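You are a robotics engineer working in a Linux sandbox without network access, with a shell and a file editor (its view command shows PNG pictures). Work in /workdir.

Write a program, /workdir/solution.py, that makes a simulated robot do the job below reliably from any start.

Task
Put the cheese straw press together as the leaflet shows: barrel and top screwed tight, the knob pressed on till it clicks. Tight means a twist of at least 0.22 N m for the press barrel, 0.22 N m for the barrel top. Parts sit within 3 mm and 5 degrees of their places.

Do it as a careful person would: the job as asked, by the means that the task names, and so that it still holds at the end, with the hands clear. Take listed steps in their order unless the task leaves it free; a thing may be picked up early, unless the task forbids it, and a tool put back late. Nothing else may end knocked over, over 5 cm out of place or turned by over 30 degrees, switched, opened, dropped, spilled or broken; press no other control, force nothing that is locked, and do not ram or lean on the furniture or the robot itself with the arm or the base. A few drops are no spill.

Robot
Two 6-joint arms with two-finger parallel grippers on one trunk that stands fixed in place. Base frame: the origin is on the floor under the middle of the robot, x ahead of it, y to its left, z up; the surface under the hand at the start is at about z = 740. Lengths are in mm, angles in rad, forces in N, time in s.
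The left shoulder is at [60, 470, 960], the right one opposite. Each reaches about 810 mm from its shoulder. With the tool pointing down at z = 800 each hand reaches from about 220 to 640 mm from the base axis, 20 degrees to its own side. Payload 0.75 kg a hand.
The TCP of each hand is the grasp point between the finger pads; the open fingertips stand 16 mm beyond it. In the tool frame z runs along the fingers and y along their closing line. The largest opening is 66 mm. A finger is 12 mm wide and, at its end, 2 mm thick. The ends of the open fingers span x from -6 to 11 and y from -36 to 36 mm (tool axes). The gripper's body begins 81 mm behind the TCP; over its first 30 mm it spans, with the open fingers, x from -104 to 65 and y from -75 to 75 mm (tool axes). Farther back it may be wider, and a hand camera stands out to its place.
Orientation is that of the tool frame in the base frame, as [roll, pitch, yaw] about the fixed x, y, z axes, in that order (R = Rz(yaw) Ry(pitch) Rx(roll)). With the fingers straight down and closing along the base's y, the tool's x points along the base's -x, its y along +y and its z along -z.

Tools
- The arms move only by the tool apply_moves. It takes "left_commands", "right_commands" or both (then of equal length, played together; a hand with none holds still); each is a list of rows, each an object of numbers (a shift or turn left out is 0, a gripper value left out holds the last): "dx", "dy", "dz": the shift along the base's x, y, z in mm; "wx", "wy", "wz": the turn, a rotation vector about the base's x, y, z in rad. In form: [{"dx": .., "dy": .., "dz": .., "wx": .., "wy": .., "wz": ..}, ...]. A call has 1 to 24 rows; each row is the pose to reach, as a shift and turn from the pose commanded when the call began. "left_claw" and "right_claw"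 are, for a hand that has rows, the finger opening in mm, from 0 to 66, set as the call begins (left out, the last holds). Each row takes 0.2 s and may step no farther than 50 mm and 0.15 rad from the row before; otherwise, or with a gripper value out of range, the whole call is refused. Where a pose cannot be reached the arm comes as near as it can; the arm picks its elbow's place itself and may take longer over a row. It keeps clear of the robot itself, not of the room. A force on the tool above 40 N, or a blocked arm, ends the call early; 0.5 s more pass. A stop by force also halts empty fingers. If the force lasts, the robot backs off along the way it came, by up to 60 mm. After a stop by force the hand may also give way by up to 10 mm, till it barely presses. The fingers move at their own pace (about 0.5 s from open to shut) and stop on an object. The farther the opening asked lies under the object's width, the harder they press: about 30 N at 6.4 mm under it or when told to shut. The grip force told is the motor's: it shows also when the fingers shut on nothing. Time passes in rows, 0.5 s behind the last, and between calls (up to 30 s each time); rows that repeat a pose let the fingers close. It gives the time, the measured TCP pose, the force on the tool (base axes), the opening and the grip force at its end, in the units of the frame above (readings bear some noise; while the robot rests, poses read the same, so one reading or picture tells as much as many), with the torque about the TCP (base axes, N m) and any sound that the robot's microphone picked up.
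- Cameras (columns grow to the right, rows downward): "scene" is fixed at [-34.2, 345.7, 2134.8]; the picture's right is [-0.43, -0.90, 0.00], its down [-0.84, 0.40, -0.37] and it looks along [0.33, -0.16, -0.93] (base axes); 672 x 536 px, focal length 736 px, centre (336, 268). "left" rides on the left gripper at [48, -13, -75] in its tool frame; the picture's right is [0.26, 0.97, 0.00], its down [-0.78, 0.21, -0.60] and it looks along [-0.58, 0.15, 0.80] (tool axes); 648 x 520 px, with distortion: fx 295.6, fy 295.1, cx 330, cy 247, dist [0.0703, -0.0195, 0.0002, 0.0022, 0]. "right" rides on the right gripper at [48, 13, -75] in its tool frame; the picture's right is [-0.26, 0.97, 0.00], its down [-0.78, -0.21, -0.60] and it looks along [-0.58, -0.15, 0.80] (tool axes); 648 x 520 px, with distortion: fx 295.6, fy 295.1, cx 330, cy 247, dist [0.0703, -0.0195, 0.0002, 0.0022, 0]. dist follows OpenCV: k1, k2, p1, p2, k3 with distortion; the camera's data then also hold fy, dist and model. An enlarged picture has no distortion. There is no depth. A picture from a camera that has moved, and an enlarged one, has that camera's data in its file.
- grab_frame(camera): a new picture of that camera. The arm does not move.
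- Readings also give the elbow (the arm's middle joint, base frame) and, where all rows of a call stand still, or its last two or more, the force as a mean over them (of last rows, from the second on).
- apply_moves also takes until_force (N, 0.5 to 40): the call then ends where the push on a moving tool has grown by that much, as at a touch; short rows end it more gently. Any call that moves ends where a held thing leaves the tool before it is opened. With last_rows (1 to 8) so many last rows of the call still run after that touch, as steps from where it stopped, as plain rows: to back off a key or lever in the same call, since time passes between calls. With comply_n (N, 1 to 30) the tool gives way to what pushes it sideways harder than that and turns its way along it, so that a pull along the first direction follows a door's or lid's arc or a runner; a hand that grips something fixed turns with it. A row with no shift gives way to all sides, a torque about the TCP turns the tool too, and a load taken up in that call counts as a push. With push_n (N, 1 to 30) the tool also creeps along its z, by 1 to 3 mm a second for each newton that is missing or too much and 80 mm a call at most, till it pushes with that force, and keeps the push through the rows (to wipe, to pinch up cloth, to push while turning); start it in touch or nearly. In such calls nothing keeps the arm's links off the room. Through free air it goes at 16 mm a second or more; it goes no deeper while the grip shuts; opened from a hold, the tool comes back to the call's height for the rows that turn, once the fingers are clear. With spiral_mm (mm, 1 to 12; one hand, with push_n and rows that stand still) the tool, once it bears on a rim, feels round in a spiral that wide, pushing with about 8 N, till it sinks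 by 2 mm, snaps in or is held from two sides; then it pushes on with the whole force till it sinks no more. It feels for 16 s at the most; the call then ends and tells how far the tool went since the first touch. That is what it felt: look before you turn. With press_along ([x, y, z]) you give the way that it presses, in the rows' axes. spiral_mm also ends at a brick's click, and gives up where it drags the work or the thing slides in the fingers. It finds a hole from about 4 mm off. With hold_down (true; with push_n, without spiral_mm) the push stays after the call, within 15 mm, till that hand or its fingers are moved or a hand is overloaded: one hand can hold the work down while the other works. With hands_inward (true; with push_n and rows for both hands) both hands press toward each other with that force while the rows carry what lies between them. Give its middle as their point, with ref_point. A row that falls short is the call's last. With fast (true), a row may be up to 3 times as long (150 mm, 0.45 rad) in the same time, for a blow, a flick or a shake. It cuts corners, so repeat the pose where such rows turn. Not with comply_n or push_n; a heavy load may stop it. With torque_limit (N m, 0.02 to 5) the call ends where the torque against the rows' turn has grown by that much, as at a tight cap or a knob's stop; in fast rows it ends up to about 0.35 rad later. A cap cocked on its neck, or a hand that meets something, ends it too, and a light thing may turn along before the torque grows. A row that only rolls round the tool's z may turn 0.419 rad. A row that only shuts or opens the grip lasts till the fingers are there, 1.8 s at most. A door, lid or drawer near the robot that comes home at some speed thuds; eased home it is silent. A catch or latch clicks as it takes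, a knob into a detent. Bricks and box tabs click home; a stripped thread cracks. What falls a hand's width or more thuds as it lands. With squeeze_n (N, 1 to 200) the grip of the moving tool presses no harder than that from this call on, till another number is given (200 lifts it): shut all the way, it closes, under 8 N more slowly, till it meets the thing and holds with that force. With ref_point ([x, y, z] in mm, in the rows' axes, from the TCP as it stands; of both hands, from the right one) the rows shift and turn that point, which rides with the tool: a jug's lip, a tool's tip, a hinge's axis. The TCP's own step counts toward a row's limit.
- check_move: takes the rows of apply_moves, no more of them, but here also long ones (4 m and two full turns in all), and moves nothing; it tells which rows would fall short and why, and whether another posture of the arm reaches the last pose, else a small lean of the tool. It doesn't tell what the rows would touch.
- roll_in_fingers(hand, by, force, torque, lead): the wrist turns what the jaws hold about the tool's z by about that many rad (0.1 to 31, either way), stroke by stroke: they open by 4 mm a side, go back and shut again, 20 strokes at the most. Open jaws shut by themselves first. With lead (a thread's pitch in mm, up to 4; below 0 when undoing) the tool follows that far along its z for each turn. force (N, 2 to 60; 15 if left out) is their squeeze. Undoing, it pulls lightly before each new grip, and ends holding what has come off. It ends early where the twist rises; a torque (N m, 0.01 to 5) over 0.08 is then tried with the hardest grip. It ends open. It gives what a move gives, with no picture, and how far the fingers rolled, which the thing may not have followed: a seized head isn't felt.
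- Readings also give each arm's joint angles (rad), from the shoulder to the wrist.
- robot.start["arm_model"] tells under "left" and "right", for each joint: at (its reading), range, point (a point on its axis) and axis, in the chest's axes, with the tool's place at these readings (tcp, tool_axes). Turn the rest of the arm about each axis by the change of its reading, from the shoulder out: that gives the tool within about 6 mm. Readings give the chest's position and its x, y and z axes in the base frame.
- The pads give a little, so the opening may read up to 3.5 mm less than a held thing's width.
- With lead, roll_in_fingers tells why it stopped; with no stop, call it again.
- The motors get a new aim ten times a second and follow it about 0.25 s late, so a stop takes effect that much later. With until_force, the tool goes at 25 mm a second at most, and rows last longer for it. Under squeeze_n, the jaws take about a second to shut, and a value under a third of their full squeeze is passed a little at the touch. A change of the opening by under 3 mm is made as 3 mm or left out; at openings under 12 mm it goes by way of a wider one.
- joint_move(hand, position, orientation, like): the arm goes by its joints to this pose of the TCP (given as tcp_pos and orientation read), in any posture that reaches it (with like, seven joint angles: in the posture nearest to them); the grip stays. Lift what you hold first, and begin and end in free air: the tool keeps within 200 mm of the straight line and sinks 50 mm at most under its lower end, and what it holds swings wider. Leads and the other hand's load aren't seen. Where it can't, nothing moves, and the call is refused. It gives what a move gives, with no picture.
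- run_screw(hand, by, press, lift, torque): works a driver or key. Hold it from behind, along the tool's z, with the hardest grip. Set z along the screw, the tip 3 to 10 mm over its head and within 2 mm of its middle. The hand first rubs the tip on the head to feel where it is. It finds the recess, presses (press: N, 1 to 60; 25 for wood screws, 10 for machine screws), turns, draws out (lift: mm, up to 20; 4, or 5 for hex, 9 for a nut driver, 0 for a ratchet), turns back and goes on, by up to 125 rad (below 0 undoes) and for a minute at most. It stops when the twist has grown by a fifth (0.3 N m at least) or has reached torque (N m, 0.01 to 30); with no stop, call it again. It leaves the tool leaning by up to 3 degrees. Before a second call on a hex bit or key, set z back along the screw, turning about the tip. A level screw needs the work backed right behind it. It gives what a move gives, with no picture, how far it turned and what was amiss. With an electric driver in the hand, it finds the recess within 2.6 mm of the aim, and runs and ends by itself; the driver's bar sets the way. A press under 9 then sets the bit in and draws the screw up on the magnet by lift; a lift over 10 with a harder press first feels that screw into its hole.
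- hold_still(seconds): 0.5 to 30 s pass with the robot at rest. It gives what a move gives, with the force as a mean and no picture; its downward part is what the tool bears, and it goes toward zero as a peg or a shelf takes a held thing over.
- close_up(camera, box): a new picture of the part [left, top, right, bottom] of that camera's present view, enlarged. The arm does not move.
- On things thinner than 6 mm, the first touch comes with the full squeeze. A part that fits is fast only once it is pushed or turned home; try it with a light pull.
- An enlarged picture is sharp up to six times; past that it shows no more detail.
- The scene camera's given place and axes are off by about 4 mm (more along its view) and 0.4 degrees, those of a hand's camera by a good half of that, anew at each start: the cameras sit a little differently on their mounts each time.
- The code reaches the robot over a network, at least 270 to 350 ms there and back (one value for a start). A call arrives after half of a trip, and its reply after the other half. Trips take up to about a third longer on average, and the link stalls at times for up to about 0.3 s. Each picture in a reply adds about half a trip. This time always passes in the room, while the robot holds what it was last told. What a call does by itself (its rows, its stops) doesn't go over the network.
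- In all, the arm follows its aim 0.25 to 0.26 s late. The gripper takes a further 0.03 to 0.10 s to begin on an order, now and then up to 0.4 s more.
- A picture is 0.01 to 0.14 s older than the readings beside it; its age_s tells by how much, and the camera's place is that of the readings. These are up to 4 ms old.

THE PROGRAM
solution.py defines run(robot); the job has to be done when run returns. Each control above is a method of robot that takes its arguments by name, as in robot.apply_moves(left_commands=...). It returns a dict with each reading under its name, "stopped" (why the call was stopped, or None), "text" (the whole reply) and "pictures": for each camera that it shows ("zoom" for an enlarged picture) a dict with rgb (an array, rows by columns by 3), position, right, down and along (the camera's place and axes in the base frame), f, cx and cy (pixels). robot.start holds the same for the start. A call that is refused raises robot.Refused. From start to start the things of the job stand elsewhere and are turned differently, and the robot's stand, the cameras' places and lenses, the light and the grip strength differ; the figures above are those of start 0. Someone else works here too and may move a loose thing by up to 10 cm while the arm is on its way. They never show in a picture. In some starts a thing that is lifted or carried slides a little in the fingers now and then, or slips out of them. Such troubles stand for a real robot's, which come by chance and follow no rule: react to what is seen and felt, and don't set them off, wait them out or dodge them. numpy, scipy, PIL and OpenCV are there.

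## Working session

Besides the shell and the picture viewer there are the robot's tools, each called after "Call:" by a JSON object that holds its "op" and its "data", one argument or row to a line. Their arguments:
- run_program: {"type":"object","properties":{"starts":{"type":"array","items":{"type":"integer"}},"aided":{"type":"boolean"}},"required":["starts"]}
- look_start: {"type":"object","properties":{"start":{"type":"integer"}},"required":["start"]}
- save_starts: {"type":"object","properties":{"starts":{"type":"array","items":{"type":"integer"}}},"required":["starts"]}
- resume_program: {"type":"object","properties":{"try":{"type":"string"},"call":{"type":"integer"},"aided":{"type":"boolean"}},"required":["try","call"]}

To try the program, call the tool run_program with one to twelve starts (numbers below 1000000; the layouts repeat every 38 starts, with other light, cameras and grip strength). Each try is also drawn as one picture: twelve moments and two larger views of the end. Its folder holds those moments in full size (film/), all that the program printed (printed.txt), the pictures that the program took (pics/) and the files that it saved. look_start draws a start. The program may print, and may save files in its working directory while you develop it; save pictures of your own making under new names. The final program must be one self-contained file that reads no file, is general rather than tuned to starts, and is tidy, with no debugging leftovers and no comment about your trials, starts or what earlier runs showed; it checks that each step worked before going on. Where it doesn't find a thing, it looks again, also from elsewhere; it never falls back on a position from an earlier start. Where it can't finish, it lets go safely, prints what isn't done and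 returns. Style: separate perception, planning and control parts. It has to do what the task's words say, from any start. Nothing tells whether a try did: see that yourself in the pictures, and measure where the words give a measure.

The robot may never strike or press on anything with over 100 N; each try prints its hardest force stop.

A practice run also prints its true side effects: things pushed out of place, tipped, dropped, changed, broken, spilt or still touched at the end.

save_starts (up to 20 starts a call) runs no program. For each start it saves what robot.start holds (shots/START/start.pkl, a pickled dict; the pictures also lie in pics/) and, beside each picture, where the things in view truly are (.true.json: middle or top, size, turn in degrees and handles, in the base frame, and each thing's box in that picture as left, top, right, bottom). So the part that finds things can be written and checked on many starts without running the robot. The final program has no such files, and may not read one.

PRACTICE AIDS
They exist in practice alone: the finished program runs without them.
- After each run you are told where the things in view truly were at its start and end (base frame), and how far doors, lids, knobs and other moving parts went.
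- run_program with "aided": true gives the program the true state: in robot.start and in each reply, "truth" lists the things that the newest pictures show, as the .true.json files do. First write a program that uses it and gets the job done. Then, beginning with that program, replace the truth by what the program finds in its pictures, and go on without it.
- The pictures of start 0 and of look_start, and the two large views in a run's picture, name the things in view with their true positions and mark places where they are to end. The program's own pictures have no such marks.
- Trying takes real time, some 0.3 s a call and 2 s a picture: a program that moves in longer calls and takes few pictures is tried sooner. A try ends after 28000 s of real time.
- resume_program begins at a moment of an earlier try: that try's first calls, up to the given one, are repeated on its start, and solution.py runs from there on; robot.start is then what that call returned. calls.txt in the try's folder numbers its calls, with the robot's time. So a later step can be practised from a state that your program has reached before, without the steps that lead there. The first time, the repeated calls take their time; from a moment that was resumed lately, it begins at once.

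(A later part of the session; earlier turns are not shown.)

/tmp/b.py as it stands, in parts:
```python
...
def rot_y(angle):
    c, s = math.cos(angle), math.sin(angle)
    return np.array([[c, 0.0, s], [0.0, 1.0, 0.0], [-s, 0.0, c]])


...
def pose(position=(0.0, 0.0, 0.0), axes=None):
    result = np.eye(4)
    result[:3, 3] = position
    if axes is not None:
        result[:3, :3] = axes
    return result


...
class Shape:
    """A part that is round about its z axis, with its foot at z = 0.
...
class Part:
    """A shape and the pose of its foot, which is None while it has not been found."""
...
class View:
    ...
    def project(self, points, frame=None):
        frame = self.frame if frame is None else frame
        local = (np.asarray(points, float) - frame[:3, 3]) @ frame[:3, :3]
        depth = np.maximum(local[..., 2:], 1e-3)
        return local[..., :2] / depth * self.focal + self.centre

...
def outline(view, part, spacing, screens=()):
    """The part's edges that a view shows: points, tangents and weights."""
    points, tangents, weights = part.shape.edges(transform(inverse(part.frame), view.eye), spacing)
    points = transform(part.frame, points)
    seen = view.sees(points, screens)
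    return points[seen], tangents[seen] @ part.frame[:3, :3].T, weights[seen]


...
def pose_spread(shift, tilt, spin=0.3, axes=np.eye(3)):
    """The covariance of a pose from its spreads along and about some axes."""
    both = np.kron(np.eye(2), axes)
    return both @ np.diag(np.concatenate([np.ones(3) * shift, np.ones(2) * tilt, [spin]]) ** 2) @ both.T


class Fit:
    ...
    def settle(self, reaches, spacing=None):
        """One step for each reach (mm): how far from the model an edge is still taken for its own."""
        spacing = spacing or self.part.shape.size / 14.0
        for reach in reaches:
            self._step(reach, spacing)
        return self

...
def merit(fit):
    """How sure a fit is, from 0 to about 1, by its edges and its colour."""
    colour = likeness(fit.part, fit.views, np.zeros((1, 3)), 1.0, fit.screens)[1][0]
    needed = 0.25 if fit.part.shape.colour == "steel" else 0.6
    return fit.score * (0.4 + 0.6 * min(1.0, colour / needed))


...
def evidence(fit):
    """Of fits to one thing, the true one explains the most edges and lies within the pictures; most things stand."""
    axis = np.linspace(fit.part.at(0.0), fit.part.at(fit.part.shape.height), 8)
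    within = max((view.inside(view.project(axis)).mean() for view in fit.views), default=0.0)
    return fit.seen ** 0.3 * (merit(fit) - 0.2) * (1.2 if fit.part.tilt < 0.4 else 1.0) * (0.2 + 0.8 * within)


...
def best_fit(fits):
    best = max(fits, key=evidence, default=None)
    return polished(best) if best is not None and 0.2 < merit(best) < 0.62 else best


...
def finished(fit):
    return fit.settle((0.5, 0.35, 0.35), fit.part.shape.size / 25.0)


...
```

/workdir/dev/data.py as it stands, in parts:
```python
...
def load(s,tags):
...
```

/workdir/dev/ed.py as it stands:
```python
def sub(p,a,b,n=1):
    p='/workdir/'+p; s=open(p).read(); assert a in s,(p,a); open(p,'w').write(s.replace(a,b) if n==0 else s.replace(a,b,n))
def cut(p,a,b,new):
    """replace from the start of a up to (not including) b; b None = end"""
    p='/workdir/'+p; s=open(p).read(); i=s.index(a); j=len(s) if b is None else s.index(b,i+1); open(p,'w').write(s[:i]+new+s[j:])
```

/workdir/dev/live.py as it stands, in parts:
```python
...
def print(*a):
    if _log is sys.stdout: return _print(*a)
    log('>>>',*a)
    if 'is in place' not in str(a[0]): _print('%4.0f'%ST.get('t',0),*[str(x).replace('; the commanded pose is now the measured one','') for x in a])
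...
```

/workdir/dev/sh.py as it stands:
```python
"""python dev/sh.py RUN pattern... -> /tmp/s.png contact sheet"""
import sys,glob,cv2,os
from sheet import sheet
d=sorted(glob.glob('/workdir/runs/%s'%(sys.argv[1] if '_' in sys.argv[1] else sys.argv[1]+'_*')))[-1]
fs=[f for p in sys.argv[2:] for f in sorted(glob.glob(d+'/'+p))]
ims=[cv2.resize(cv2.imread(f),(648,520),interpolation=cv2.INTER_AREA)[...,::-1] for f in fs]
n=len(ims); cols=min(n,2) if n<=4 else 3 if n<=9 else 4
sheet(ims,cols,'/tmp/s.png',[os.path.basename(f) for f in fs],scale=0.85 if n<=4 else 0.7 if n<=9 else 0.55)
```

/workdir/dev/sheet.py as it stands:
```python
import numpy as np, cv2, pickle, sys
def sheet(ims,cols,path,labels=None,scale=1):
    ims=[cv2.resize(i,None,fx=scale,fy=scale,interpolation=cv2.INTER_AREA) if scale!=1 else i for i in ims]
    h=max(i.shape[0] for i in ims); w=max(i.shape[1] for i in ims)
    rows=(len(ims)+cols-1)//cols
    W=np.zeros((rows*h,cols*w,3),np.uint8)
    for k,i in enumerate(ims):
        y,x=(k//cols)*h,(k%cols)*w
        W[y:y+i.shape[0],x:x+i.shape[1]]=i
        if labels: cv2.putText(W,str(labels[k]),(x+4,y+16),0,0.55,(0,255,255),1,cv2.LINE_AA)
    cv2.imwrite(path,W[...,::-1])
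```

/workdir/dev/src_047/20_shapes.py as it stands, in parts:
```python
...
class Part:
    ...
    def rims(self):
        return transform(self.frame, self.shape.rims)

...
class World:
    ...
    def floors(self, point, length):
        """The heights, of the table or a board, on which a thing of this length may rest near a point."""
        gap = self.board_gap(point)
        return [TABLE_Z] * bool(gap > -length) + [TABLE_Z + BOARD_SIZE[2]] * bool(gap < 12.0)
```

```bash
cd /workdir && python dev/sh.py 053_start123 'f405_refit_top*' 'f423_refit_top*' 'f028_refit_top*' 'f440_fit_on_axis*'; sed -n 1,186p src/20_shapes.py; ls runs/053_start128/*refit_top* runs/053_start128/fits/*refit_top*
```

```text
# ======================================================================================
# Models: the parts, the hands and the room
# ======================================================================================

class Block:
    """A box, given by the pose of its middle and its size."""

    def __init__(self, frame, size):
        self.frame, self.half = frame, np.asarray(size, float) / 2.0

    @staticmethod
    def between(low, high):
        return Block(pose(np.add(low, high) / 2.0), np.subtract(high, low))

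    @property
    def corners(self):
        return transform(self.frame, self.half * list(itertools.product((-1.0, 1.0), repeat=3)))

    def distance(self, points):
        return box_distance(np.abs(transform(inverse(self.frame), points)) - self.half)

    def hides(self, points, eye):
        eye = transform(inverse(self.frame), eye)
        rays = transform(inverse(self.frame), points) - eye + 1e-9
        cuts = (np.array([-self.half, self.half]) - eye) / rays[..., None, :]
        enter, leave = cuts.min(axis=-2).max(axis=-1), cuts.max(axis=-2).min(axis=-1)
        return (enter < leave) & (enter < 0.998) & (leave > 0.0)


def box_distance(beyond):
    return np.linalg.norm(np.maximum(beyond, 0.0), axis=-1) + np.minimum(beyond.max(axis=-1), 0.0)


class Shape:
    """A part that is round about its z axis, with its foot at z = 0.

    Rests are the tilts (degrees) at which it can lie.  The profile is its cut, as (radius, height)
    corners walked anticlockwise.  Drums (radius, from, to) hold it for clearance.  Wings are the
    corners of a flat arm along +x, mirrored to -x.
    """

    def __init__(self, name, colour, rests, profile, drums=None, wings=None):
        self.name, self.colour, self.rests = name, colour, np.radians(rests)
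        self.lying = next((tilt for tilt in self.rests if math.sin(tilt) > 0.8), math.pi / 2.0)
        self.corners = np.array(profile, float)
        self.sides = np.roll(self.corners, -1, axis=0) - self.corners
        self.normals = self.sides[:, ::-1] * [1.0, -1.0] / np.linalg.norm(self.sides, axis=1)[:, None]
        self.radius, self.height = self.corners.max(axis=0)
        self.drums = np.array(drums or [(self.radius, 0.0, self.height)], float)
        self.wings = None if wings is None else np.array(wings, float)
        self.span = self.radius if wings is None else self.wings[:, 0].max()
        self.size = math.hypot(self.span, self.height / 2.0)
        self.bulk = next((low + high) / 2.0 for radius, low, high in self.drums if radius > 0.8 * self.radius)
        self.rims, self.skin = self._rims(), self._skin()
        self.wing_blocks = [] if wings is None else [
            Block.between([x, -wings[-2][1], 0.0], [x + self.span - self.radius + 1.0, wings[-2][1], self.height])
            for x in (-self.span, self.radius - 1.0)]

    def _rims(self):
        """Points on its outermost edges."""
        turns = np.linspace(0.0, 2 * math.pi, 24, endpoint=False)
        outer = self.corners[(self.normals[:, 0] > 0.2) | (np.roll(self.normals[:, 0], 1) > 0.2)]
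        outer = np.vstack([np.linspace(a, b, 1 + int(norm(b - a) / 25.0), endpoint=False)
                           for a, b in zip(outer, outer[1:])] + [outer[-1]])
        rims = [np.c_[radius * np.cos(turns), radius * np.sin(turns), np.full(24, z)][::1 if radius > 10 else 6]
                for radius, z in outer]
        if self.wings is not None:
            rims += [np.c_[self.wings * side, np.full(len(self.wings), z)] for side in (1, -1) for z in (0, self.height)]
        return np.vstack(rims)

    def distance(self, points):
        radial = np.hypot(points[..., 0], points[..., 1])
        gaps = [box_distance(np.stack([radial - radius, np.abs(points[..., 2] - (low + high) / 2) - (high - low) / 2], -1))
                for radius, low, high in self.drums]
        return np.min(gaps + [block.distance(points) for block in self.wing_blocks], axis=0)

    def hides(self, points, eye):
        """Which points the part covers, seen from the eye; each side of the profile is a cone to cut."""
        points, rays = points[:, None], (eye - points)[:, None]
        radial, axial = self.normals.T
        rest = np.sum(self.normals * self.corners, axis=1) - axial * points[..., 2]
        climb = axial * rays[..., 2]
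        a = radial ** 2 * np.sum(rays[..., :2] ** 2, axis=-1) - climb ** 2 + 1e-9
        b = radial ** 2 * np.sum(rays[..., :2] * points[..., :2], axis=-1) + rest * climb
        c = radial ** 2 * np.sum(points[..., :2] ** 2, axis=-1) - rest ** 2
        shares = (np.sqrt(np.maximum(b * b - a * c, 0.0)) * np.array([[[1.0]], [[-1.0]]]) - b) / a
        cuts = points + shares[..., None] * rays
        off = np.stack([np.hypot(cuts[..., 0], cuts[..., 1]), cuts[..., 2]], axis=-1) - self.corners
        along = np.sum(off * self.sides, axis=-1) / np.sum(self.sides ** 2, axis=1)
        hit = (shares > 0) & (shares < 1) & (along >= 0) & (along <= 1) & (np.abs(np.sum(off * self.normals, -1)) < 0.02)
        return np.any([hit.any(axis=(0, 2))] + [block.hides(points[:, 0], eye) for block in self.wing_blocks], axis=0)

    def edges(self, eye, spacing):
        """Points and tangents of the edges that face the eye, and how sure each is to show."""
        rows = self._circles(eye, spacing) + self._limbs(eye, spacing)
        if self.wings is not None:
            rows += self._wing_edges(eye, spacing)
        points, tangents, outward, weights = (np.concatenate(column) for column in zip(*rows))
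        seen = weights > 0
        seen[seen] = ~self.hides(points[seen] + 0.2 * outward[seen], eye)
        return points[seen], tangents[seen], weights[seen]

    def _circles(self, eye, spacing):
        before = np.roll(self.normals, 1, axis=0)
        counts = np.where(self.corners[:, 0] > 0, np.maximum(8, 2 * math.pi * self.corners[:, 0] / spacing), 0).astype(int)
        corner = np.repeat(np.arange(len(counts)), counts)
        turns = np.concatenate([np.arange(count) * 2 * math.pi / max(count, 1) for count in counts])
        out = np.stack([np.cos(turns), np.sin(turns), 0.0 * turns], axis=1)
        points, first, second = (out * flat[corner, :1] + UP * flat[corner, 1:] for flat in (self.corners, before, self.normals))
        return [(points, out[:, [1, 0, 2]] * [-1.0, 1.0, 0.0], first + second, edge_weights(first, second, eye - points))]

    def _limbs(self, eye, spacing):
        rows = []
        for corner, side, normal in zip(self.corners, self.sides, self.normals):
            if normal[0] < 0.2:
                continue
            cosine = (corner[0] - normal[1] * (eye[2] - corner[1]) / normal[0]) / max(norm(eye[:2]), 1e-6)
            for sign in (1.0, -1.0) if abs(cosine) < 1.0 else ():
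                out = heading(math.atan2(eye[1], eye[0]) + sign * math.acos(cosine))
                along = out * side[0] + UP * side[1]
                seen_length = norm(np.cross(along, unit(eye - UP * corner[1])))
                points = spaced(out * corner[0] + UP * corner[1], along, round(seen_length / spacing))
                rows.append((points, np.tile(unit(along), (len(points), 1)),
                             np.tile(out * normal[0] + UP * normal[1], (len(points), 1)), np.ones(len(points))))
        return rows

    def _wing_edges(self, eye, spacing):
        rows = []
        for corners, (z, face) in itertools.product((self.wings, -self.wings), ((0.0, -UP), (self.height, UP))):
            for a, b in zip(corners, corners[1:]):
                along = np.append(b - a, 0.0)
                points = spaced(np.append(a, z), along, round(norm(along) / spacing))
                first, second = (np.tile(normal, (len(points), 1)) for normal in (face, unit(np.cross(along, UP))))
                rows.append((points, np.cross(UP, second), first + second, edge_weights(first, second, eye - points)))
        return rows

    def _skin(self, count=160):
        """Points spread evenly over the surface of the widest drum, and the normals there."""
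        steps = np.arange(count)
        area = np.linalg.norm(self.sides, axis=1) * (self.corners[:, 0] + self.sides[:, 0] / 2.0)
        area = np.cumsum(area * (self.corners[:, 0] + self.sides[:, 0] / 2.0 > 0.3 * self.radius))
        side = np.searchsorted(area, (steps + 0.5) / count * area[-1])
        flat = self.corners[side] + self.sides[side] * (0.15 + 0.7 * (0.755 * steps % 1.0))[:, None]
        out = np.stack([np.cos(2.4 * steps), np.sin(2.4 * steps), 0.0 * steps], axis=1)
        return out * flat[:, :1] + UP * flat[:, 1:], out * self.normals[side, :1] + UP * self.normals[side, 1:]

    def faces(self, eye):
        """Points on the surface that the eye sees well."""
        points, normals = self.skin
        seen = np.sum(normals * (eye - points), axis=1) > 0.3 * norm(eye)
        seen[seen] = ~self.hides(points[seen] + 0.2 * normals[seen], eye)
        return points[seen]


def spaced(begin, along, count):
    return begin + np.outer((np.arange(count) + 0.5) / max(count, 1), along)


def edge_weights(first, second, sights):
    """An edge between two faces counts in full where one is turned away, and less where both are seen."""
    facing = (np.sum(first * sights, axis=1) > 0).astype(int) + (np.sum(second * sights, axis=1) > 0)
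    return np.choose(facing, [0.0, 1.0, 0.45 * (1.0 - np.sum(first * second, axis=1)).clip(0.0, 1.0) ** 0.5])


SHAPES = {shape.name: shape for shape in (
    Shape("ring", "copper", (0, 180, 90),
          [(25.5, 0), (29.3, 0), (29.3, 36), (26, 36), (24.5, 34.5), (24.5, 13), (18, 13), (18, 10), (25.5, 10)]),
    Shape("die", "brass", (0, 180, 90),
          [(0, 0), (22.7, 0), (23.8, 1.1), (23.8, 12), (20.6, 12), (20.6, 2.5), (0, 2.5)]),
    Shape("barrel", "steel", (0, 180, 88),
          [(20.8, 0), (23.4, 0), (24.1, 0.8), (24.1, 84.5), (27.5, 84.5), (27.5, 88.5), (24.1, 88.5), (24.1, 109.2),
           (23.4, 110), (20.8, 110)], drums=[(24.3, 0, 110), (27.5, 84.5, 88.5)]),
    Shape("plunger", "white", (0, 96, 88, 80),
          [(0, 0), (20.1, 0), (20.1, 12), (5, 12), (5, 152), (4, 152), (4, 162.3), (2.5, 164), (0, 164)],
          drums=[(20, 0, 12), (5, 12, 164)]),
    Shape("yoke", "black", (0,), [(24.8, 0), (29.9, 0), (29.9, 10), (24.8, 10)],
          wings=[(28, -10.5), (61.5, -6.7), (61.5, 6.7), (28, 10.5)]),
    Shape("top", "copper", (0, 180, 90),
          [(25.5, 0), (29, 0), (29, 15.5), (27.5, 17), (5.3, 17), (5.3, 11.5), (25.5, 11.5)]),
    Shape("collar", "white", (0, 40, 90), [(5.6, 0), (12, 0), (13, 1), (13, 17), (12, 18), (5.6, 18)]),
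    Shape("knob", "red", (0, 180, 62, 90),
          [(4.4, 0), (11, 0), (11, 11.5), (19.9, 17), (19.9, 25.6), (15, 30), (0, 30), (0, 11), (4.4, 11)],
          drums=[(11, 0, 14), (20, 14, 30)]),
)}


runs/053_start128/f028_refit_top.jpg
runs/053_start128/f407_refit_top.jpg
runs/053_start128/f443_refit_top.jpg
runs/053_start128/fits/028_refit_top.pkl
runs/053_start128/fits/407_refit_top.pkl
runs/053_start128/fits/443_refit_top.pkl
```

View /tmp/s.png

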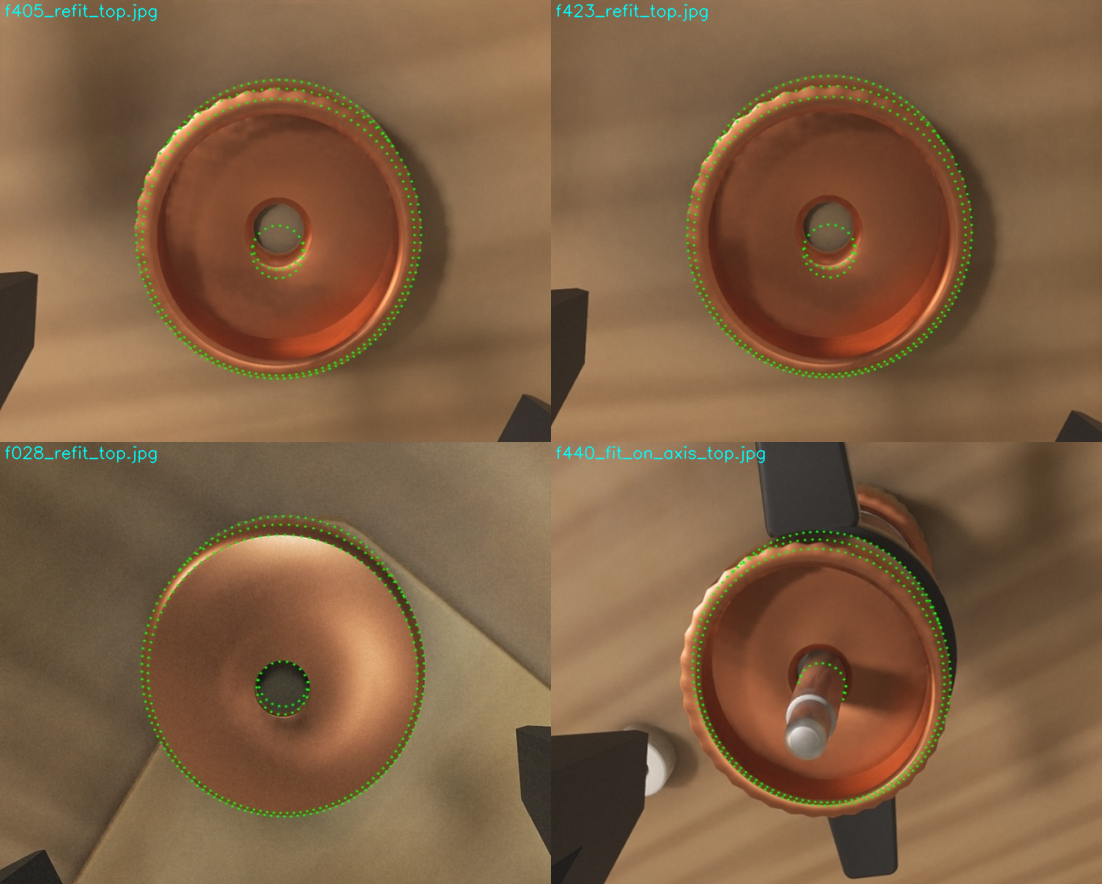

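```bash
cd /workdir && cat > dev/topin.py <<'EOF'
import sys; sys.path.insert(0,'/workdir/dev')
from live import *
import live
cases=[]
for f in ['053_start123/fits/405','053_start123/fits/423','053_start128/fits/407']:
    name,a,k,tr=pickle.load(open('runs/%s_refit_top.pkl'%f,'rb'))
    part,views,world=a[:3]; 
    cases.append((part.middle,views))
def score(prof,show=False):
    sh=Shape('top','copper',(0,180,90),prof); tot=[]
    for i,(mid,views) in enumerate(cases):
        p=Part(sh,pose([mid[0],mid[1],739+17],rot_y(math.pi)))
        f=finished(Fit(p,views,pose_spread(2.0,0.01),floor=739.0).settle(ROUGH_REACHES)); tot.append(f.score)
        if show:
            v=views[0]; im=v.rgb.copy(); P,T,W=outline(v,f.part,1.5,())
            for x in v.project(P)+f.slips[0]: cv2.circle(im,tuple((x*16).round().astype(int)),12,(0,255,0),-1,cv2.LINE_AA,4)
            cv2.imwrite('/tmp/t%d.png'%i,im[...,::-1])
    return np.round(tot,2).tolist()
def prof(ri=25.5,ch=0,fl=11.5,hc=0,oc=0,rh=5.3):
    return [(ri+ch,0)]+([(29-oc,0),(29,oc)] if oc else [(29,0)])+[(29,15.5),(27.5,17),(rh,17)]+([(rh,fl+hc),(rh+hc,fl)] if hc else [(rh,fl)])+[(ri,fl)]+([(ri,ch)] if ch else [])
if __name__=='__main__':
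    print('now',score(prof()))
    for ri in (24,24.5,25,25.5): print('ri',ri,score(prof(ri)))
    for ch in (1,1.5,2): print('ch',ch,score(prof(24.5,ch)))
    for fl in (9,10,11,12,13): print('fl',fl,score(prof(24.5,0,fl)),score(prof(24.5,0,fl,1.5)))
    for oc in (1,1.5): print('oc',oc,score(prof(24.5,0,11.5,0,oc)))
    score(prof(24.5,1.5,11.5,1.5),True)
    cv2.imwrite('/tmp/s.png',np.hstack([cv2.imread('/tmp/t%d.png'%i) for i in (0,2)]))
EOF
python dev/topin.py
```

```text
now [0.48, 0.47, 0.57]
ri 24 [0.48, 0.46, 0.51]
ri 24.5 [0.6, 0.59, 0.67]
ri 25 [0.52, 0.51, 0.55]
ri 25.5 [0.48, 0.47, 0.57]
ch 1 [0.57, 0.54, 0.65]
ch 1.5 [0.55, 0.53, 0.63]
ch 2 [0.54, 0.52, 0.59]
fl 9 [0.56, 0.53, 0.61] [0.56, 0.54, 0.61]
fl 10 [0.56, 0.55, 0.62] [0.57, 0.56, 0.62]
fl 11 [0.59, 0.58, 0.65] [0.59, 0.58, 0.66]
fl 12 [0.6, 0.59, 0.67] [0.6, 0.59, 0.67]
fl 13 [0.59, 0.57, 0.66] [0.6, 0.57, 0.66]
oc 1 [0.55, 0.52, 0.59]
oc 1.5 [0.51, 0.48, 0.6]
```

View /tmp/s.png

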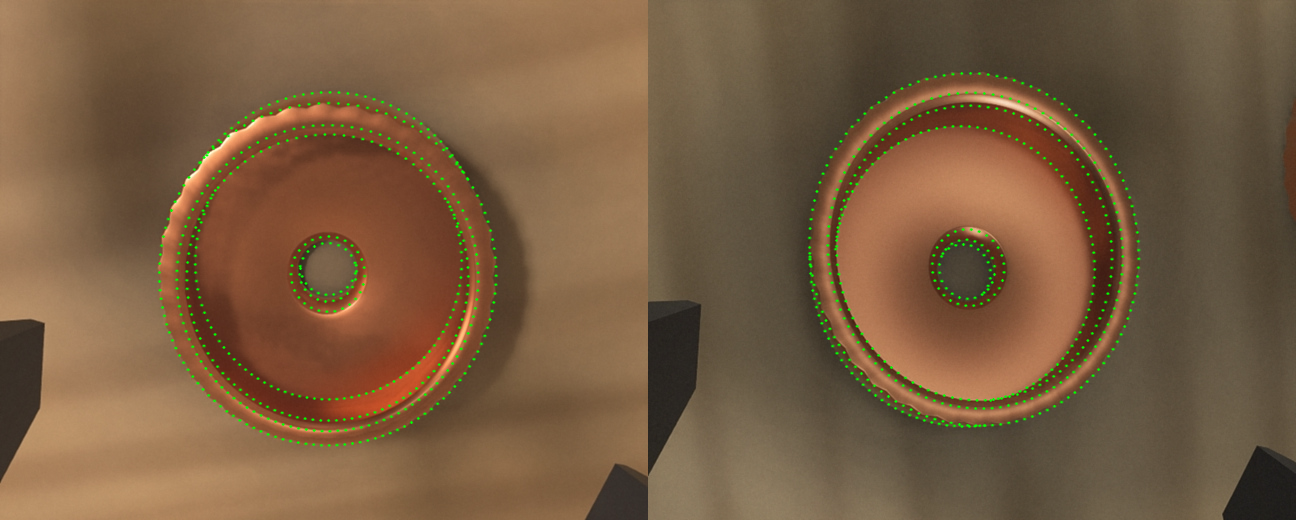

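```bash
cd /workdir && python - <<'EOF'
import sys; sys.path.insert(0,'/workdir/dev')
from topin import *
for hc in (1.5,1.8,2.1):
  for ri in (24.4,24.6): print(hc,ri,score(prof(ri,0,11.7,hc)))
EOF
cat > /tmp/e.py <<'EOF'
import sys; sys.path.insert(0,'/workdir/dev')
from ed import *
sub('src/20_shapes.py','[(25.5, 0), (29, 0), (29, 15.5), (27.5, 17), (5.3, 17), (5.3, 11.5), (25.5, 11.5)]','[(24.5, 0), (29, 0), (29, 15.5), (27.5, 17), (5.3, 17), (5.3, 13.5), (7.1, 11.7), (24.5, 11.7)]')
EOF
python /tmp/e.py
cat > dev/ways.py <<'EOF'
import sys; sys.path.insert(0,'/workdir/dev')
from live import *
import live
name=sys.argv[1]
rows=[]
for f in sorted(glob.glob('runs/05[0-3]*/fits/*_refit_%s.pkl'%name)):
    _,a,k,tr=pickle.load(open(f,'rb')); part,views,world=a[:3]; screens=a[3] if len(a)>3 else ()
    if part.frame is None or 0.4<part.tilt<2.7: continue
    tilt=(tr or {}).get(name,{}).get('tilt',-1)
    base=Fit(part,views,pose_spread(5.0,0.03,0.1),screens).settle(ROUGH_REACHES)
    if base.score<0.35: continue
    lowest=part.rims[:,2].min(); floor=min(world.floors(part.middle,1e3),key=lambda z:abs(z-lowest))
    up=part.frame if part.tilt<1 else part.turned_over
    ev=[]
    for fr in (up,Part(part.shape,up).turned_over):
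        fit=best_fit([Fit(Part(part.shape,fr),views,pose_spread(5.0,t,0.1),screens,floor=floor).settle(ROUGH_REACHES) for t in (0.03,0.1)])
        ev.append((evidence(fit),merit(fit)))
    print(f[5:-4],'true',tilt,'thought %.0f'%math.degrees(part.tilt),'up %.2f/%.2f down %.2f/%.2f ratio %.2f'%(*ev[0],*ev[1],ev[1][0]/ev[0][0]))
EOF
(python dev/ways.py top > /tmp/w_top.txt; python dev/ways.py knob > /tmp/w_knob.txt; python dev/ways.py barrel > /tmp/w_barrel.txt) & (python dev/ways.py ring > /tmp/w_ring.txt; python dev/ways.py die > /tmp/w_die.txt); wait
for n in top ring knob barrel die; do echo == $n $(wc -l < /tmp/w_$n.txt); awk '{print $NF, $0}' /tmp/w_$n.txt | sort -rn | head -9 | cut -d' ' -f2-; done
```

```text
1.5 24.4 [0.59, 0.57, 0.65]
1.5 24.6 [0.6, 0.59, 0.67]
1.8 24.4 [0.61, 0.58, 0.66]
1.8 24.6 [0.61, 0.6, 0.68]
2.1 24.4 [0.61, 0.59, 0.67]
2.1 24.6 [0.62, 0.6, 0.69]
== top 48
053_start128/fits/407_refit_top true 180 thought 175 up 2.72/0.54 down 3.94/0.73 ratio 1.45
053_start123/fits/405_refit_top true -1 thought 178 up 2.74/0.54 down 3.43/0.66 ratio 1.25
053_start123/fits/423_refit_top true 180 thought 0 up 2.69/0.53 down 3.26/0.64 ratio 1.21
050_start120/fits/313_refit_top true 0 thought 1 up 4.51/0.77 down 2.79/0.58 ratio 0.62
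050_start124/fits/407_refit_top true 0 thought 2 up 4.71/0.79 down 2.85/0.58 ratio 0.61
050_start124/fits/409_refit_top true 0 thought 0 up 4.81/0.80 down 2.79/0.57 ratio 0.58
050_start122/fits/359_refit_top true 12 thought 13 up 4.31/0.74 down 2.23/0.50 ratio 0.52
053_start133/fits/396_refit_top true 0 thought 2 up 4.96/0.82 down 2.36/0.52 ratio 0.48
051_start136/fits/382_refit_top true 0 thought 0 up 3.84/0.68 down 1.80/0.44 ratio 0.47
== ring 49
053_start127/fits/101_refit_ring true -1 thought 180 up 1.54/0.36 down 3.75/0.66 ratio 2.43
053_start133/fits/122_refit_ring true 180 thought 180 up 1.83/0.39 down 3.78/0.66 ratio 2.07
051_start134/fits/081_refit_ring true 0 thought 0 up 4.29/0.64 down 1.76/0.42 ratio 0.41
051_start132/fits/082_refit_ring true 0 thought 0 up 4.88/0.70 down 2.02/0.45 ratio 0.41
051_start127/fits/115_refit_ring true 0 thought 0 up 4.36/0.65 down 1.77/0.42 ratio 0.41
051_start130/fits/081_refit_ring true 0 thought 0 up 4.43/0.66 down 1.76/0.42 ratio 0.40
051_start126/fits/097_refit_ring true 0 thought 0 up 4.80/0.70 down 1.91/0.43 ratio 0.40
051_start126/fits/081_refit_ring true 0 thought 0 up 4.63/0.68 down 1.84/0.42 ratio 0.40
050_start120/fits/099_refit_ring true 0 thought 0 up 4.56/0.67 down 1.81/0.42 ratio 0.40
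== knob 60
053_start134/fits/584_refit_knob true 180 thought 179 up 0.69/0.30 down 3.36/0.73 ratio 4.88
053_start133/fits/574_refit_knob true 180 thought 180 up 1.07/0.36 down 3.75/0.79 ratio 3.50
053_start135/fits/616_refit_knob true 180 thought 179 up 1.08/0.36 down 3.37/0.73 ratio 3.12
050_start119/fits/579_refit_knob true 180 thought 180 up 1.31/0.38 down 3.84/0.80 ratio 2.93
051_start129/fits/540_refit_knob true 0 thought 1 up 3.92/0.77 down 1.31/0.41 ratio 0.33
053_start127/fits/553_refit_knob true 0 thought 0 up 4.30/0.83 down 1.38/0.42 ratio 0.32
051_start127/fits/526_refit_knob true 0 thought 0 up 4.29/0.83 down 1.35/0.41 ratio 0.31
051_start136/fits/567_refit_knob true 0 thought 0 up 4.33/0.84 down 1.29/0.40 ratio 0.30
051_start130/fits/510_refit_knob true 0 thought 2 up 4.56/0.86 down 1.38/0.42 ratio 0.30
== barrel 32
053_start123/fits/157_refit_barrel true -1 thought 180 up 3.20/0.54 down 4.59/0.79 ratio 1.43
053_start134/fits/141_refit_barrel true -1 thought 180 up 3.20/0.54 down 4.39/0.76 ratio 1.37
051_start132/fits/131_refit_barrel true 0 thought 0 up 4.04/0.62 down 2.49/0.50 ratio 0.62
050_start124/fits/120_refit_barrel true 0 thought 0 up 4.44/0.67 down 2.48/0.52 ratio 0.56
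053_start135/fits/244_refit_barrel true 0 thought 0 up 4.81/0.71 down 2.28/0.49 ratio 0.47
051_start135/fits/130_refit_barrel true 0 thought 0 up 4.79/0.71 down 2.25/0.49 ratio 0.47
051_start133/fits/101_refit_barrel true 0 thought 0 up 5.00/0.72 down 2.26/0.49 ratio 0.45
051_start126/fits/117_refit_barrel true 0 thought 0 up 3.97/0.62 down 1.78/0.43 ratio 0.45
050_start121/fits/124_refit_barrel true 0 thought 0 up 4.56/0.69 down 2.03/0.46 ratio 0.45
== die 46
053_start135/fits/158_refit_die true 180 thought 180 up 2.51/0.51 down 3.56/0.79 ratio 1.42
053_start135/fits/175_refit_die true 180 thought 178 up 2.53/0.51 down 3.56/0.79 ratio 1.41
050_start122/fits/120_refit_die true 0 thought 15 up 2.29/0.48 down 3.15/0.72 ratio 1.38
051_start132/fits/094_refit_die true 0 thought 5 up 3.57/0.64 down 3.31/0.75 ratio 0.93
050_start118/fits/109_refit_die true 0 thought 4 up 3.57/0.64 down 3.27/0.74 ratio 0.92
051_start136/fits/113_refit_die true 22 thought 22 up 3.94/0.68 down 3.59/0.79 ratio 0.91
051_start132/fits/108_refit_die true 0 thought 3 up 3.79/0.66 down 3.34/0.75 ratio 0.88
053_start127/fits/154_refit_die true 0 thought 1 up 3.77/0.66 down 3.23/0.73 ratio 0.86
051_start131/fits/109_refit_die true 0 thought 3 up 3.88/0.67 down 3.28/0.74 ratio 0.85
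```

```bash
cd /workdir && cat > /tmp/e.py <<'EOF'
import sys; sys.path.insert(0,'/workdir/dev')
from ed import *
sub('src/20_shapes.py','[(24.5, 0), (29, 0), (29, 15.5), (27.5, 17), (5.3, 17), (5.3, 13.5), (7.1, 11.7), (24.5, 11.7)]','[(24.6, 0), (29, 0), (29, 15.5), (27.5, 17), (5.3, 17), (5.3, 13.7), (7.3, 11.7), (24.6, 11.7)]')
EOF
python /tmp/e.py; cat src/00_geometry.py src/10_kinematics.py src/30_views.py; sed -n 262,330p src/20_shapes.py
```

```text
"""Assemble the cheese straw press with two arms.

The file has four parts: geometry and models, perception, planning and control, followed by the
job itself.  Lengths are in mm, angles in rad, and poses are 4 x 4 matrices in the base frame.
"""
import contextlib
import itertools
import math

import cv2
import numpy as np
from scipy.spatial.distance import cdist

cv2.setNumThreads(1)

HANDS = ("left", "right")
UP = np.array([0.0, 0.0, 1.0])
TABLE_Z = 739.0


class Trouble(Exception):
    """A step did not work out; the message says what was seen or felt."""


# ======================================================================================
# Geometry
# ======================================================================================

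def norm(v):
    return math.sqrt(float(np.dot(v, v)))


def unit(v):
    v = np.asarray(v, float)
    return v / max(norm(v), 1e-12)


def angle_between(a, b):
    return math.acos(min(1.0, max(-1.0, float(unit(a) @ unit(b)))))


def heading(azimuth):
    return np.array([math.cos(azimuth), math.sin(azimuth), 0.0])


def rotation(vector):
    return cv2.Rodrigues(np.asarray(vector, float))[0]


def rotation_vector(matrix):
    skew = 0.5 * np.array([matrix[2, 1] - matrix[1, 2], matrix[0, 2] - matrix[2, 0],
                           matrix[1, 0] - matrix[0, 1]])
    sine, cosine = norm(skew), 0.5 * (np.trace(matrix[:3, :3]) - 1.0)
    if sine < 1e-4 and cosine < 0:
        return cv2.Rodrigues(np.ascontiguousarray(matrix[:3, :3]))[0].ravel()
    return skew * (math.atan2(sine, cosine) / sine if sine > 1e-9 else 1.0)


def rot_y(angle):
    c, s = math.cos(angle), math.sin(angle)
    return np.array([[c, 0.0, s], [0.0, 1.0, 0.0], [-s, 0.0, c]])


def rot_z(angle):
    c, s = math.cos(angle), math.sin(angle)
    return np.array([[c, -s, 0.0], [s, c, 0.0], [0.0, 0.0, 1.0]])


def turn_onto(a, b):
    """The smallest rotation that takes direction a to direction b."""
    axis = np.cross(a, b)
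    if norm(axis) < 1e-9:
        axis = np.cross(a, [1.0, 0.0, 0.0] if abs(a[0]) < 0.9 else [0.0, 1.0, 0.0])
    return rotation(unit(axis) * angle_between(a, b))


def pose(position=(0.0, 0.0, 0.0), axes=None):
    result = np.eye(4)
    result[:3, 3] = position
    if axes is not None:
        result[:3, :3] = axes
    return result


def inverse(frame):
    return pose(-frame[:3, :3].T @ frame[:3, 3], frame[:3, :3].T)


def transform(frame, points):
    return np.asarray(points, float) @ frame[:3, :3].T + frame[:3, 3]


def shifted(frame, shift):
    return pose(frame[:3, 3] + shift, frame[:3, :3])


def nudge(step):
    """The pose given by three shifts and a rotation vector."""
    return pose(step[:3], rotation(step[3:6]))


def difference(a, b):
    """Shift and rotation vector, in base axes, that lead from pose a to pose b."""
    return np.concatenate([b[:3, 3] - a[:3, 3], rotation_vector(b[:3, :3] @ a[:3, :3].T)])


def blend(a, b, share):
    step = difference(a, b) * share
    return pose(a[:3, 3] + step[:3], rotation(step[3:]) @ a[:3, :3])


def from_rpy(rpy):
    return rot_z(rpy[2]) @ rot_y(rpy[1]) @ rotation([rpy[0], 0.0, 0.0])


def to_rpy(axes):
    return [math.atan2(axes[2, 1], axes[2, 2]), math.asin(min(1.0, max(-1.0, -axes[2, 0]))),
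            math.atan2(axes[1, 0], axes[0, 0])]


def orthonormal(axes):
    left, _, right = np.linalg.svd(np.asarray(axes, float))
    return left @ right


def tool_axes(azimuth, tilt=0.0, roll=0.0):
    """Fingers leaning from straight down towards the azimuth; at roll 0 the camera trails."""
    return rot_z(azimuth) @ rot_y(math.pi - tilt) @ rot_z(roll)


# ======================================================================================
# Models: the arms
# ======================================================================================

class Kinematics:
    """One arm: where its joint readings put the tool, given the errors of its build."""

    UPPER_ARM = np.array([59.55, 0.0, 300.0])
    FOREARM = 300.0
    HAND = 199.8
    REAL_JOINTS = [0, 1, 3, 4, 5, 6]

    def __init__(self, start, hand):
        model = start["arm_model"][hand]
        chest = np.round(start["chest position"], 0)
        self.read_stand = pose(chest + model["point"][1])
        self.sense = float(np.sign(model["axis"][0][2]))
        self.low, self.high = np.array(model["range"])[self.REAL_JOINTS].T
        tool = pose(chest + model["tcp"], orthonormal(np.array(model["tool_axes"]).T))
        self.read_mount = inverse(tool) @ picture_pose(start["pictures"][hand])
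        self.set_errors(np.zeros(18))

    def set_errors(self, errors):
        """Six joint offsets, the arm's place on the trunk and the camera's place on its mount."""
        self.offset = errors[:6]
        self.stand = self.read_stand @ nudge(errors[6:12])
        self.shoulder = self.stand[:3, 3]
        self.mount = self.read_mount @ nudge(errors[12:18])

    def chain(self, joints):
        """The six joint axes, the elbow, the wrist and the tool's pose."""
        q = joints + self.offset
        waist = self.stand[:3, :3] @ rot_z(self.sense * q[0])
        upper = waist @ rot_y(q[1])
        fore = upper @ rot_y(q[2])
        rolled = fore @ rot_z(self.sense * q[3])
        tool = rolled @ rot_y(q[4]) @ rot_z(self.sense * q[5])
        elbow = self.shoulder + upper @ self.UPPER_ARM
        wrist = elbow + fore[:, 2] * self.FOREARM
        axes = np.array([self.sense * waist[:, 2], waist[:, 1], waist[:, 1], self.sense * fore[:, 2],
                         rolled[:, 1], self.sense * tool[:, 2]])
        return axes, elbow, wrist, pose(wrist + tool[:, 2] * self.HAND, tool)

    def forward(self, joints):
        return self.chain(joints)[3]

    def jacobian(self, joints, point=None):
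        axes, elbow, wrist, tool = self.chain(joints)
        point = tool[:3, 3] if point is None else point
        pivots = np.array([self.shoulder, self.shoulder, elbow, wrist, wrist, wrist])
        return np.vstack([np.cross(axes, point - pivots).T, axes.T])

    def weight_torques(self, joints):
        """What the arm's own weight puts on each joint, in N m."""
        axes, elbow, wrist, tool = self.chain(joints)
        pivots = np.array([self.shoulder, self.shoulder, elbow, wrist, wrist, wrist])
        masses = ((1, 0.79, 0.32 * self.shoulder + 0.68 * elbow), (2, 0.73, 0.37 * elbow + 0.63 * wrist),
                  (5, 0.72, wrist + 112.0 * tool[:3, 2]))
        torques = np.zeros(6)
        for last, mass, place in masses:
            torques[:last + 1] += (9.81e-3 * mass * np.cross(axes, place - pivots) @ -UP)[:last + 1]
        return torques

    def solve(self, tool, near=None):
        """Joints for a pose with the elbow up, whatever their ranges; None if it is too far."""
        tool = inverse(self.stand) @ tool
        reach = tool[:3, 3] - tool[:3, 2] * self.HAND
        upper, span = norm(self.UPPER_ARM), norm(reach)
        if not 20.0 < span < upper + self.FOREARM - 0.01:
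            return None
        crank = math.atan2(self.UPPER_ARM[0], self.UPPER_ARM[2])
        waist = math.atan2(reach[1], reach[0])
        lift = (math.atan2(math.hypot(reach[0], reach[1]), reach[2]) - crank
                - math.acos((upper ** 2 + span ** 2 - self.FOREARM ** 2) / (2 * upper * span)))
        bend = math.pi + crank - math.acos(
            (upper ** 2 + self.FOREARM ** 2 - span ** 2) / (2 * upper * self.FOREARM))
        m = (rot_z(waist) @ rot_y(lift + bend)).T @ tool[:3, :3]
        side = -1.0 if near is not None and near[4] + self.offset[4] < 0 else 1.0
        joints = np.array([self.sense * waist, lift, bend,
                           self.sense * math.atan2(side * m[1, 2], side * m[0, 2]),
                           side * math.acos(min(1.0, max(-1.0, m[2, 2]))),
                           self.sense * math.atan2(side * m[2, 1], -side * m[2, 0])]) - self.offset
        if near is not None:
            joints[[3, 5]] += 2 * math.pi * np.round((near[[3, 5]] - joints[[3, 5]]) / (2 * math.pi))
        return joints

    def room(self, joints):
        """How far each joint is from the nearer end of its range."""
        return np.minimum(joints - self.low, self.high - joints)


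def picture_pose(picture):
    axes = np.stack([picture["right"], picture["down"], picture["along"]], axis=1)
    return pose(picture["position"], orthonormal(axes))


# ======================================================================================
# Perception: pictures
# ======================================================================================

MASK_STEP = 4
EDGE_STEP = 0.035
SHADE_AXES = np.array([[1 / 3, 1 / 3, 1 / 3], [1.6, -1.6, 0.0], [0.0, -1.2, 1.2]], np.float32)


class View:
    """An undistorted picture and the best known pose of the camera that took it."""

    def __init__(self, picture, camera, nominal=None, joints=None):
        self.rgb = np.asarray(picture["rgb"], np.uint8)
        self.size = np.array(self.rgb.shape[1::-1])
        self.focal = float(picture["f"])
        self.centre = np.array([picture["cx"], picture["cy"]]) - 0.5
        self.camera = camera
        self.joints = joints
        self.read_frame = picture_pose(picture)
        self.frame = self.read_frame
        self.tool = None
        self.doubt = 2.0 if camera == "scene" else 0.6
        if nominal is not None:
            self.drift = inverse(nominal.forward(joints) @ nominal.read_mount) @ self.read_frame
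            self.drift = nominal.read_mount @ self.drift @ inverse(nominal.read_mount)
        self.covered = np.zeros(self.size[::-1] // MASK_STEP + 1, np.uint8)
        self.wood = None
        self._shades, self._grain = {}, {}

    @property
    def eye(self):
        return self.frame[:3, 3]

    def project(self, points, frame=None):
        frame = self.frame if frame is None else frame
        local = (np.asarray(points, float) - frame[:3, 3]) @ frame[:3, :3]
        depth = np.maximum(local[..., 2:], 1e-3)
        return local[..., :2] / depth * self.focal + self.centre

    def rays(self, pixels, frame=None):
        frame = self.frame if frame is None else frame
        flat = (np.asarray(pixels, float) - self.centre) / self.focal
        return flat @ frame[:3, :2].T + frame[:3, 2]

    def on_plane(self, pixels, origin, normal, frame=None):
        frame = self.frame if frame is None else frame
        rays = self.rays(pixels, frame)
        return frame[:3, 3] + rays * ((origin - frame[:3, 3]) @ normal / (rays @ normal))[..., None]

    def inside(self, pixels, border=0.0):
        return np.all((pixels >= border) & (pixels <= self.size - 1 - border), axis=-1)

    def cover(self, corners):
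        """Leave out what a convex body takes up in the picture."""
        if np.all((corners - self.eye) @ self.frame[:3, 2] > 1.0):
            pixels = np.clip(self.project(corners) / MASK_STEP, -3e4, 3e4).round().astype(np.int32)
            cv2.fillConvexPoly(self.covered, cv2.convexHull(pixels), 1)

    def cover_balls(self, balls):
        turns = np.linspace(0.0, 2 * math.pi, 14, endpoint=False)
        circle = np.stack([np.cos(turns), np.sin(turns), 0.0 * turns], axis=1)
        for ball in balls:
            self.cover(ball[:3] + (ball[3] + 12.0) * circle @ turn_onto(UP, ball[:3] - self.eye).T)

    def sees(self, points, screens=(), border=3.0):
        """Which points lie in the free part of the picture with none of the screens in front of them."""
        pixels = self.project(points)
        seen = self.inside(pixels, border)
        column, row = np.round(pixels[seen] / MASK_STEP).astype(int).T
        seen[seen] = self.covered[row, column] == 0
        for screen in screens:
            if seen.any():
                seen[seen] = ~screen.hides(points[seen], self.eye)
        return seen

    def scale_at(self, point):
        """Pixels per mm."""
        return self.focal / max(float((point - self.eye) @ self.frame[:3, 2]), 1.0)

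    def shades(self, level=0):
        """Lightness, redness and blueness on a scale of ratios, halved level times."""
        if level not in self._shades:
            if level == 0:
                self._shades[0] = cv2.transform(np.log(self.rgb.astype(np.float32) + 20.0), SHADE_AXES)
            else:
                self._shades[level] = cv2.pyrDown(self.shades(level - 1))
        return self._shades[level]

    def grain(self, level):
        """The cosine and sine of twice the direction across the edges, faded where there are none."""
        if level not in self._grain:
            du, dv = (cv2.Sobel(self.shades(level), cv2.CV_32F, *order, scale=0.125) for order in ((1, 0), (0, 1)))
            uu, uv, vv = (np.sum(a * b, axis=-1) for a, b in ((du, du), (du, dv), (dv, dv)))
            grain = np.dstack([uu - vv, 2.0 * uv]) / (uu + vv + EDGE_STEP ** 2)[..., None]
            self._grain[level] = cv2.GaussianBlur(grain, (0, 0), 0.6)
        return self._grain[level]


def sample(image, pixels, border=cv2.BORDER_REPLICATE):
    """The image's values at a two-dimensional array of pixel positions."""
    grid = np.ascontiguousarray(np.clip(pixels, -3e4, 3e4), np.float32)
    return cv2.remap(image, grid, None, cv2.INTER_LINEAR, borderMode=border)


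def cover_fingers(view, opening):
    for side in (1.0, -1.0):
        view.cover(transform(view.tool, (FINGER_HULL + [0.0, opening / 2.0, 0.0]) * [1.0, side, 1.0]))


def place_view(view, kin):
    """Correct a hand camera's read pose by the arm's known errors."""
    view.tool = kin.forward(view.joints) @ view.drift
    view.frame = view.tool @ kin.mount


def lens_of(picture):
    matrix = np.array([[picture["f"], 0.0, picture["cx"] - 0.5],
                       [0.0, picture.get("fy", picture["f"]), picture["cy"] - 0.5], [0.0, 0.0, 1.0]])
    return matrix, np.asarray(picture.get("dist", np.zeros(5)), float)


def undistorted(picture):
    matrix, distortion = lens_of(picture)
    square = matrix.copy()
    square[0, 0] = square[1, 1] = matrix[0, 0] * max(1.0, 1.01 + 1.9 * distortion[0] + 3.6 * distortion[1])
    rgb = cv2.undistort(np.asarray(picture["rgb"], np.uint8), matrix, distortion, None, square)
    return dict(picture, rgb=rgb, f=square[0, 0])


def zoom_box(picture, points, margin):
    """The part of a camera's view that holds points given in the camera's frame."""
    size = np.array(np.shape(picture["rgb"])[1::-1], float)
    depth = np.maximum(points[:, 2:], 20.0)
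    flat = np.clip(np.vstack([points[:, :2] - margin, points[:, :2] + margin]) / np.vstack([depth, depth]), -1.3, 1.3)
    pixels = cv2.projectPoints(np.c_[flat, np.ones(len(flat))], np.zeros(3), np.zeros(3), *lens_of(picture))[0][:, 0]
    low, high = np.clip(pixels.min(axis=0), 0, size), np.clip(pixels.max(axis=0), 0, size)
    span = size * np.clip(np.max((high - low) / size), 1 / 6, 1.0)
    corner = np.clip((low + high - span) / 2, 0, size - span)
    return [int(round(v)) for v in (*corner, *(corner + span))]



    def distance(self, points):
        return (cdist(points.reshape(-1, 3), self.balls[:, :3]) - self.balls[:, 3]).min(axis=1).reshape(points.shape[:-1])

    def hides(self, points, eye):
        rays = points - eye
        length = np.linalg.norm(rays, axis=-1, keepdims=True)
        centres = self.balls[:, :3] - eye
        along = (rays / length) @ centres.T
        near = np.sum(centres ** 2, axis=1) - along ** 2 < self.balls[:, 3] ** 2
        return np.any(near & (along > 0.0) & (along < length), axis=-1)


class Berth:
    """An obstacle with some room to spare round it."""

    def __init__(self, obstacle, width):
        self.obstacle, self.width = obstacle, width

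    def distance(self, points):
        return self.obstacle.distance(points) - self.width


BOARD_SIZE = np.array([250.0, 300.0, 10.0])
PLATFORM = Block.between([-240.0, -605.0, 700.0], [185.0, 605.0, 835.0])
POLE = Block.between([-260.0, -60.0, 700.0], [-60.0, 60.0, 2000.0])


class World:
    """What is known of the table and the things on it; what is not known yet counts as filled."""

    def __init__(self):
        self.parts = {name: Part(shape) for name, shape in SHAPES.items()}
        self.fitted, self.boards = [], []
        self.leaflet = Block.between([660.0, -200.0, 0.0], [2e3, 2e3, 1010.0])
        self.table_low, self.table_high = np.array([190.0, -600.0]), np.array([1000.0, 660.0])

    def obstacles(self, but=(), berth=0.0):
        """All that is in the way, with a berth round the parts that are on the press."""
        floor = Block.between([-2e3, -2e3, 0.0], [2e3, 2e3, TABLE_Z])
        wall = Block.between([-2e3, self.table_high[1] + 5.0, 0.0], [2e3, 3e3, 3e3])
        things = [Berth(part, berth * (part in self.fitted)) if part.frame is not None else
                  Block.between([190.0, -2e3, 0.0], [2e3, 2e3, TABLE_Z + 15.0 + part.shape.height])
                  for part in self.parts.values() if part not in but]
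        return [floor, wall, PLATFORM, POLE, self.leaflet] + self.boards + things

    def on_table(self, points, margin=0.0):
        return np.all((points[..., :2] > self.table_low + margin) & (points[..., :2] < self.table_high - margin), axis=-1)

    def board_gap(self, points):
        """How far points lie from the nearest board, seen from above; below zero on it."""
        return np.min([np.full(np.shape(points)[:-1], 1e3)] + [
            box_distance((np.abs(transform(inverse(board.frame), points)) - board.half)[..., :2])
            for board in self.boards], axis=0)

    def is_sunk(self, part):
        """Whether a part would have to lie inside a board."""
        rims = part.rims
        return bool(np.any((self.board_gap(rims) < -9.0) & (rims[:, 2] < TABLE_Z + BOARD_SIZE[2] - 6.0)))

    def floors(self, point, length):
        """The heights, of the table or a board, on which a thing of this length may rest near a point."""
        gap = self.board_gap(point)
        return [TABLE_Z] * bool(gap > -length) + [TABLE_Z + BOARD_SIZE[2]] * bool(gap < 12.0)
```

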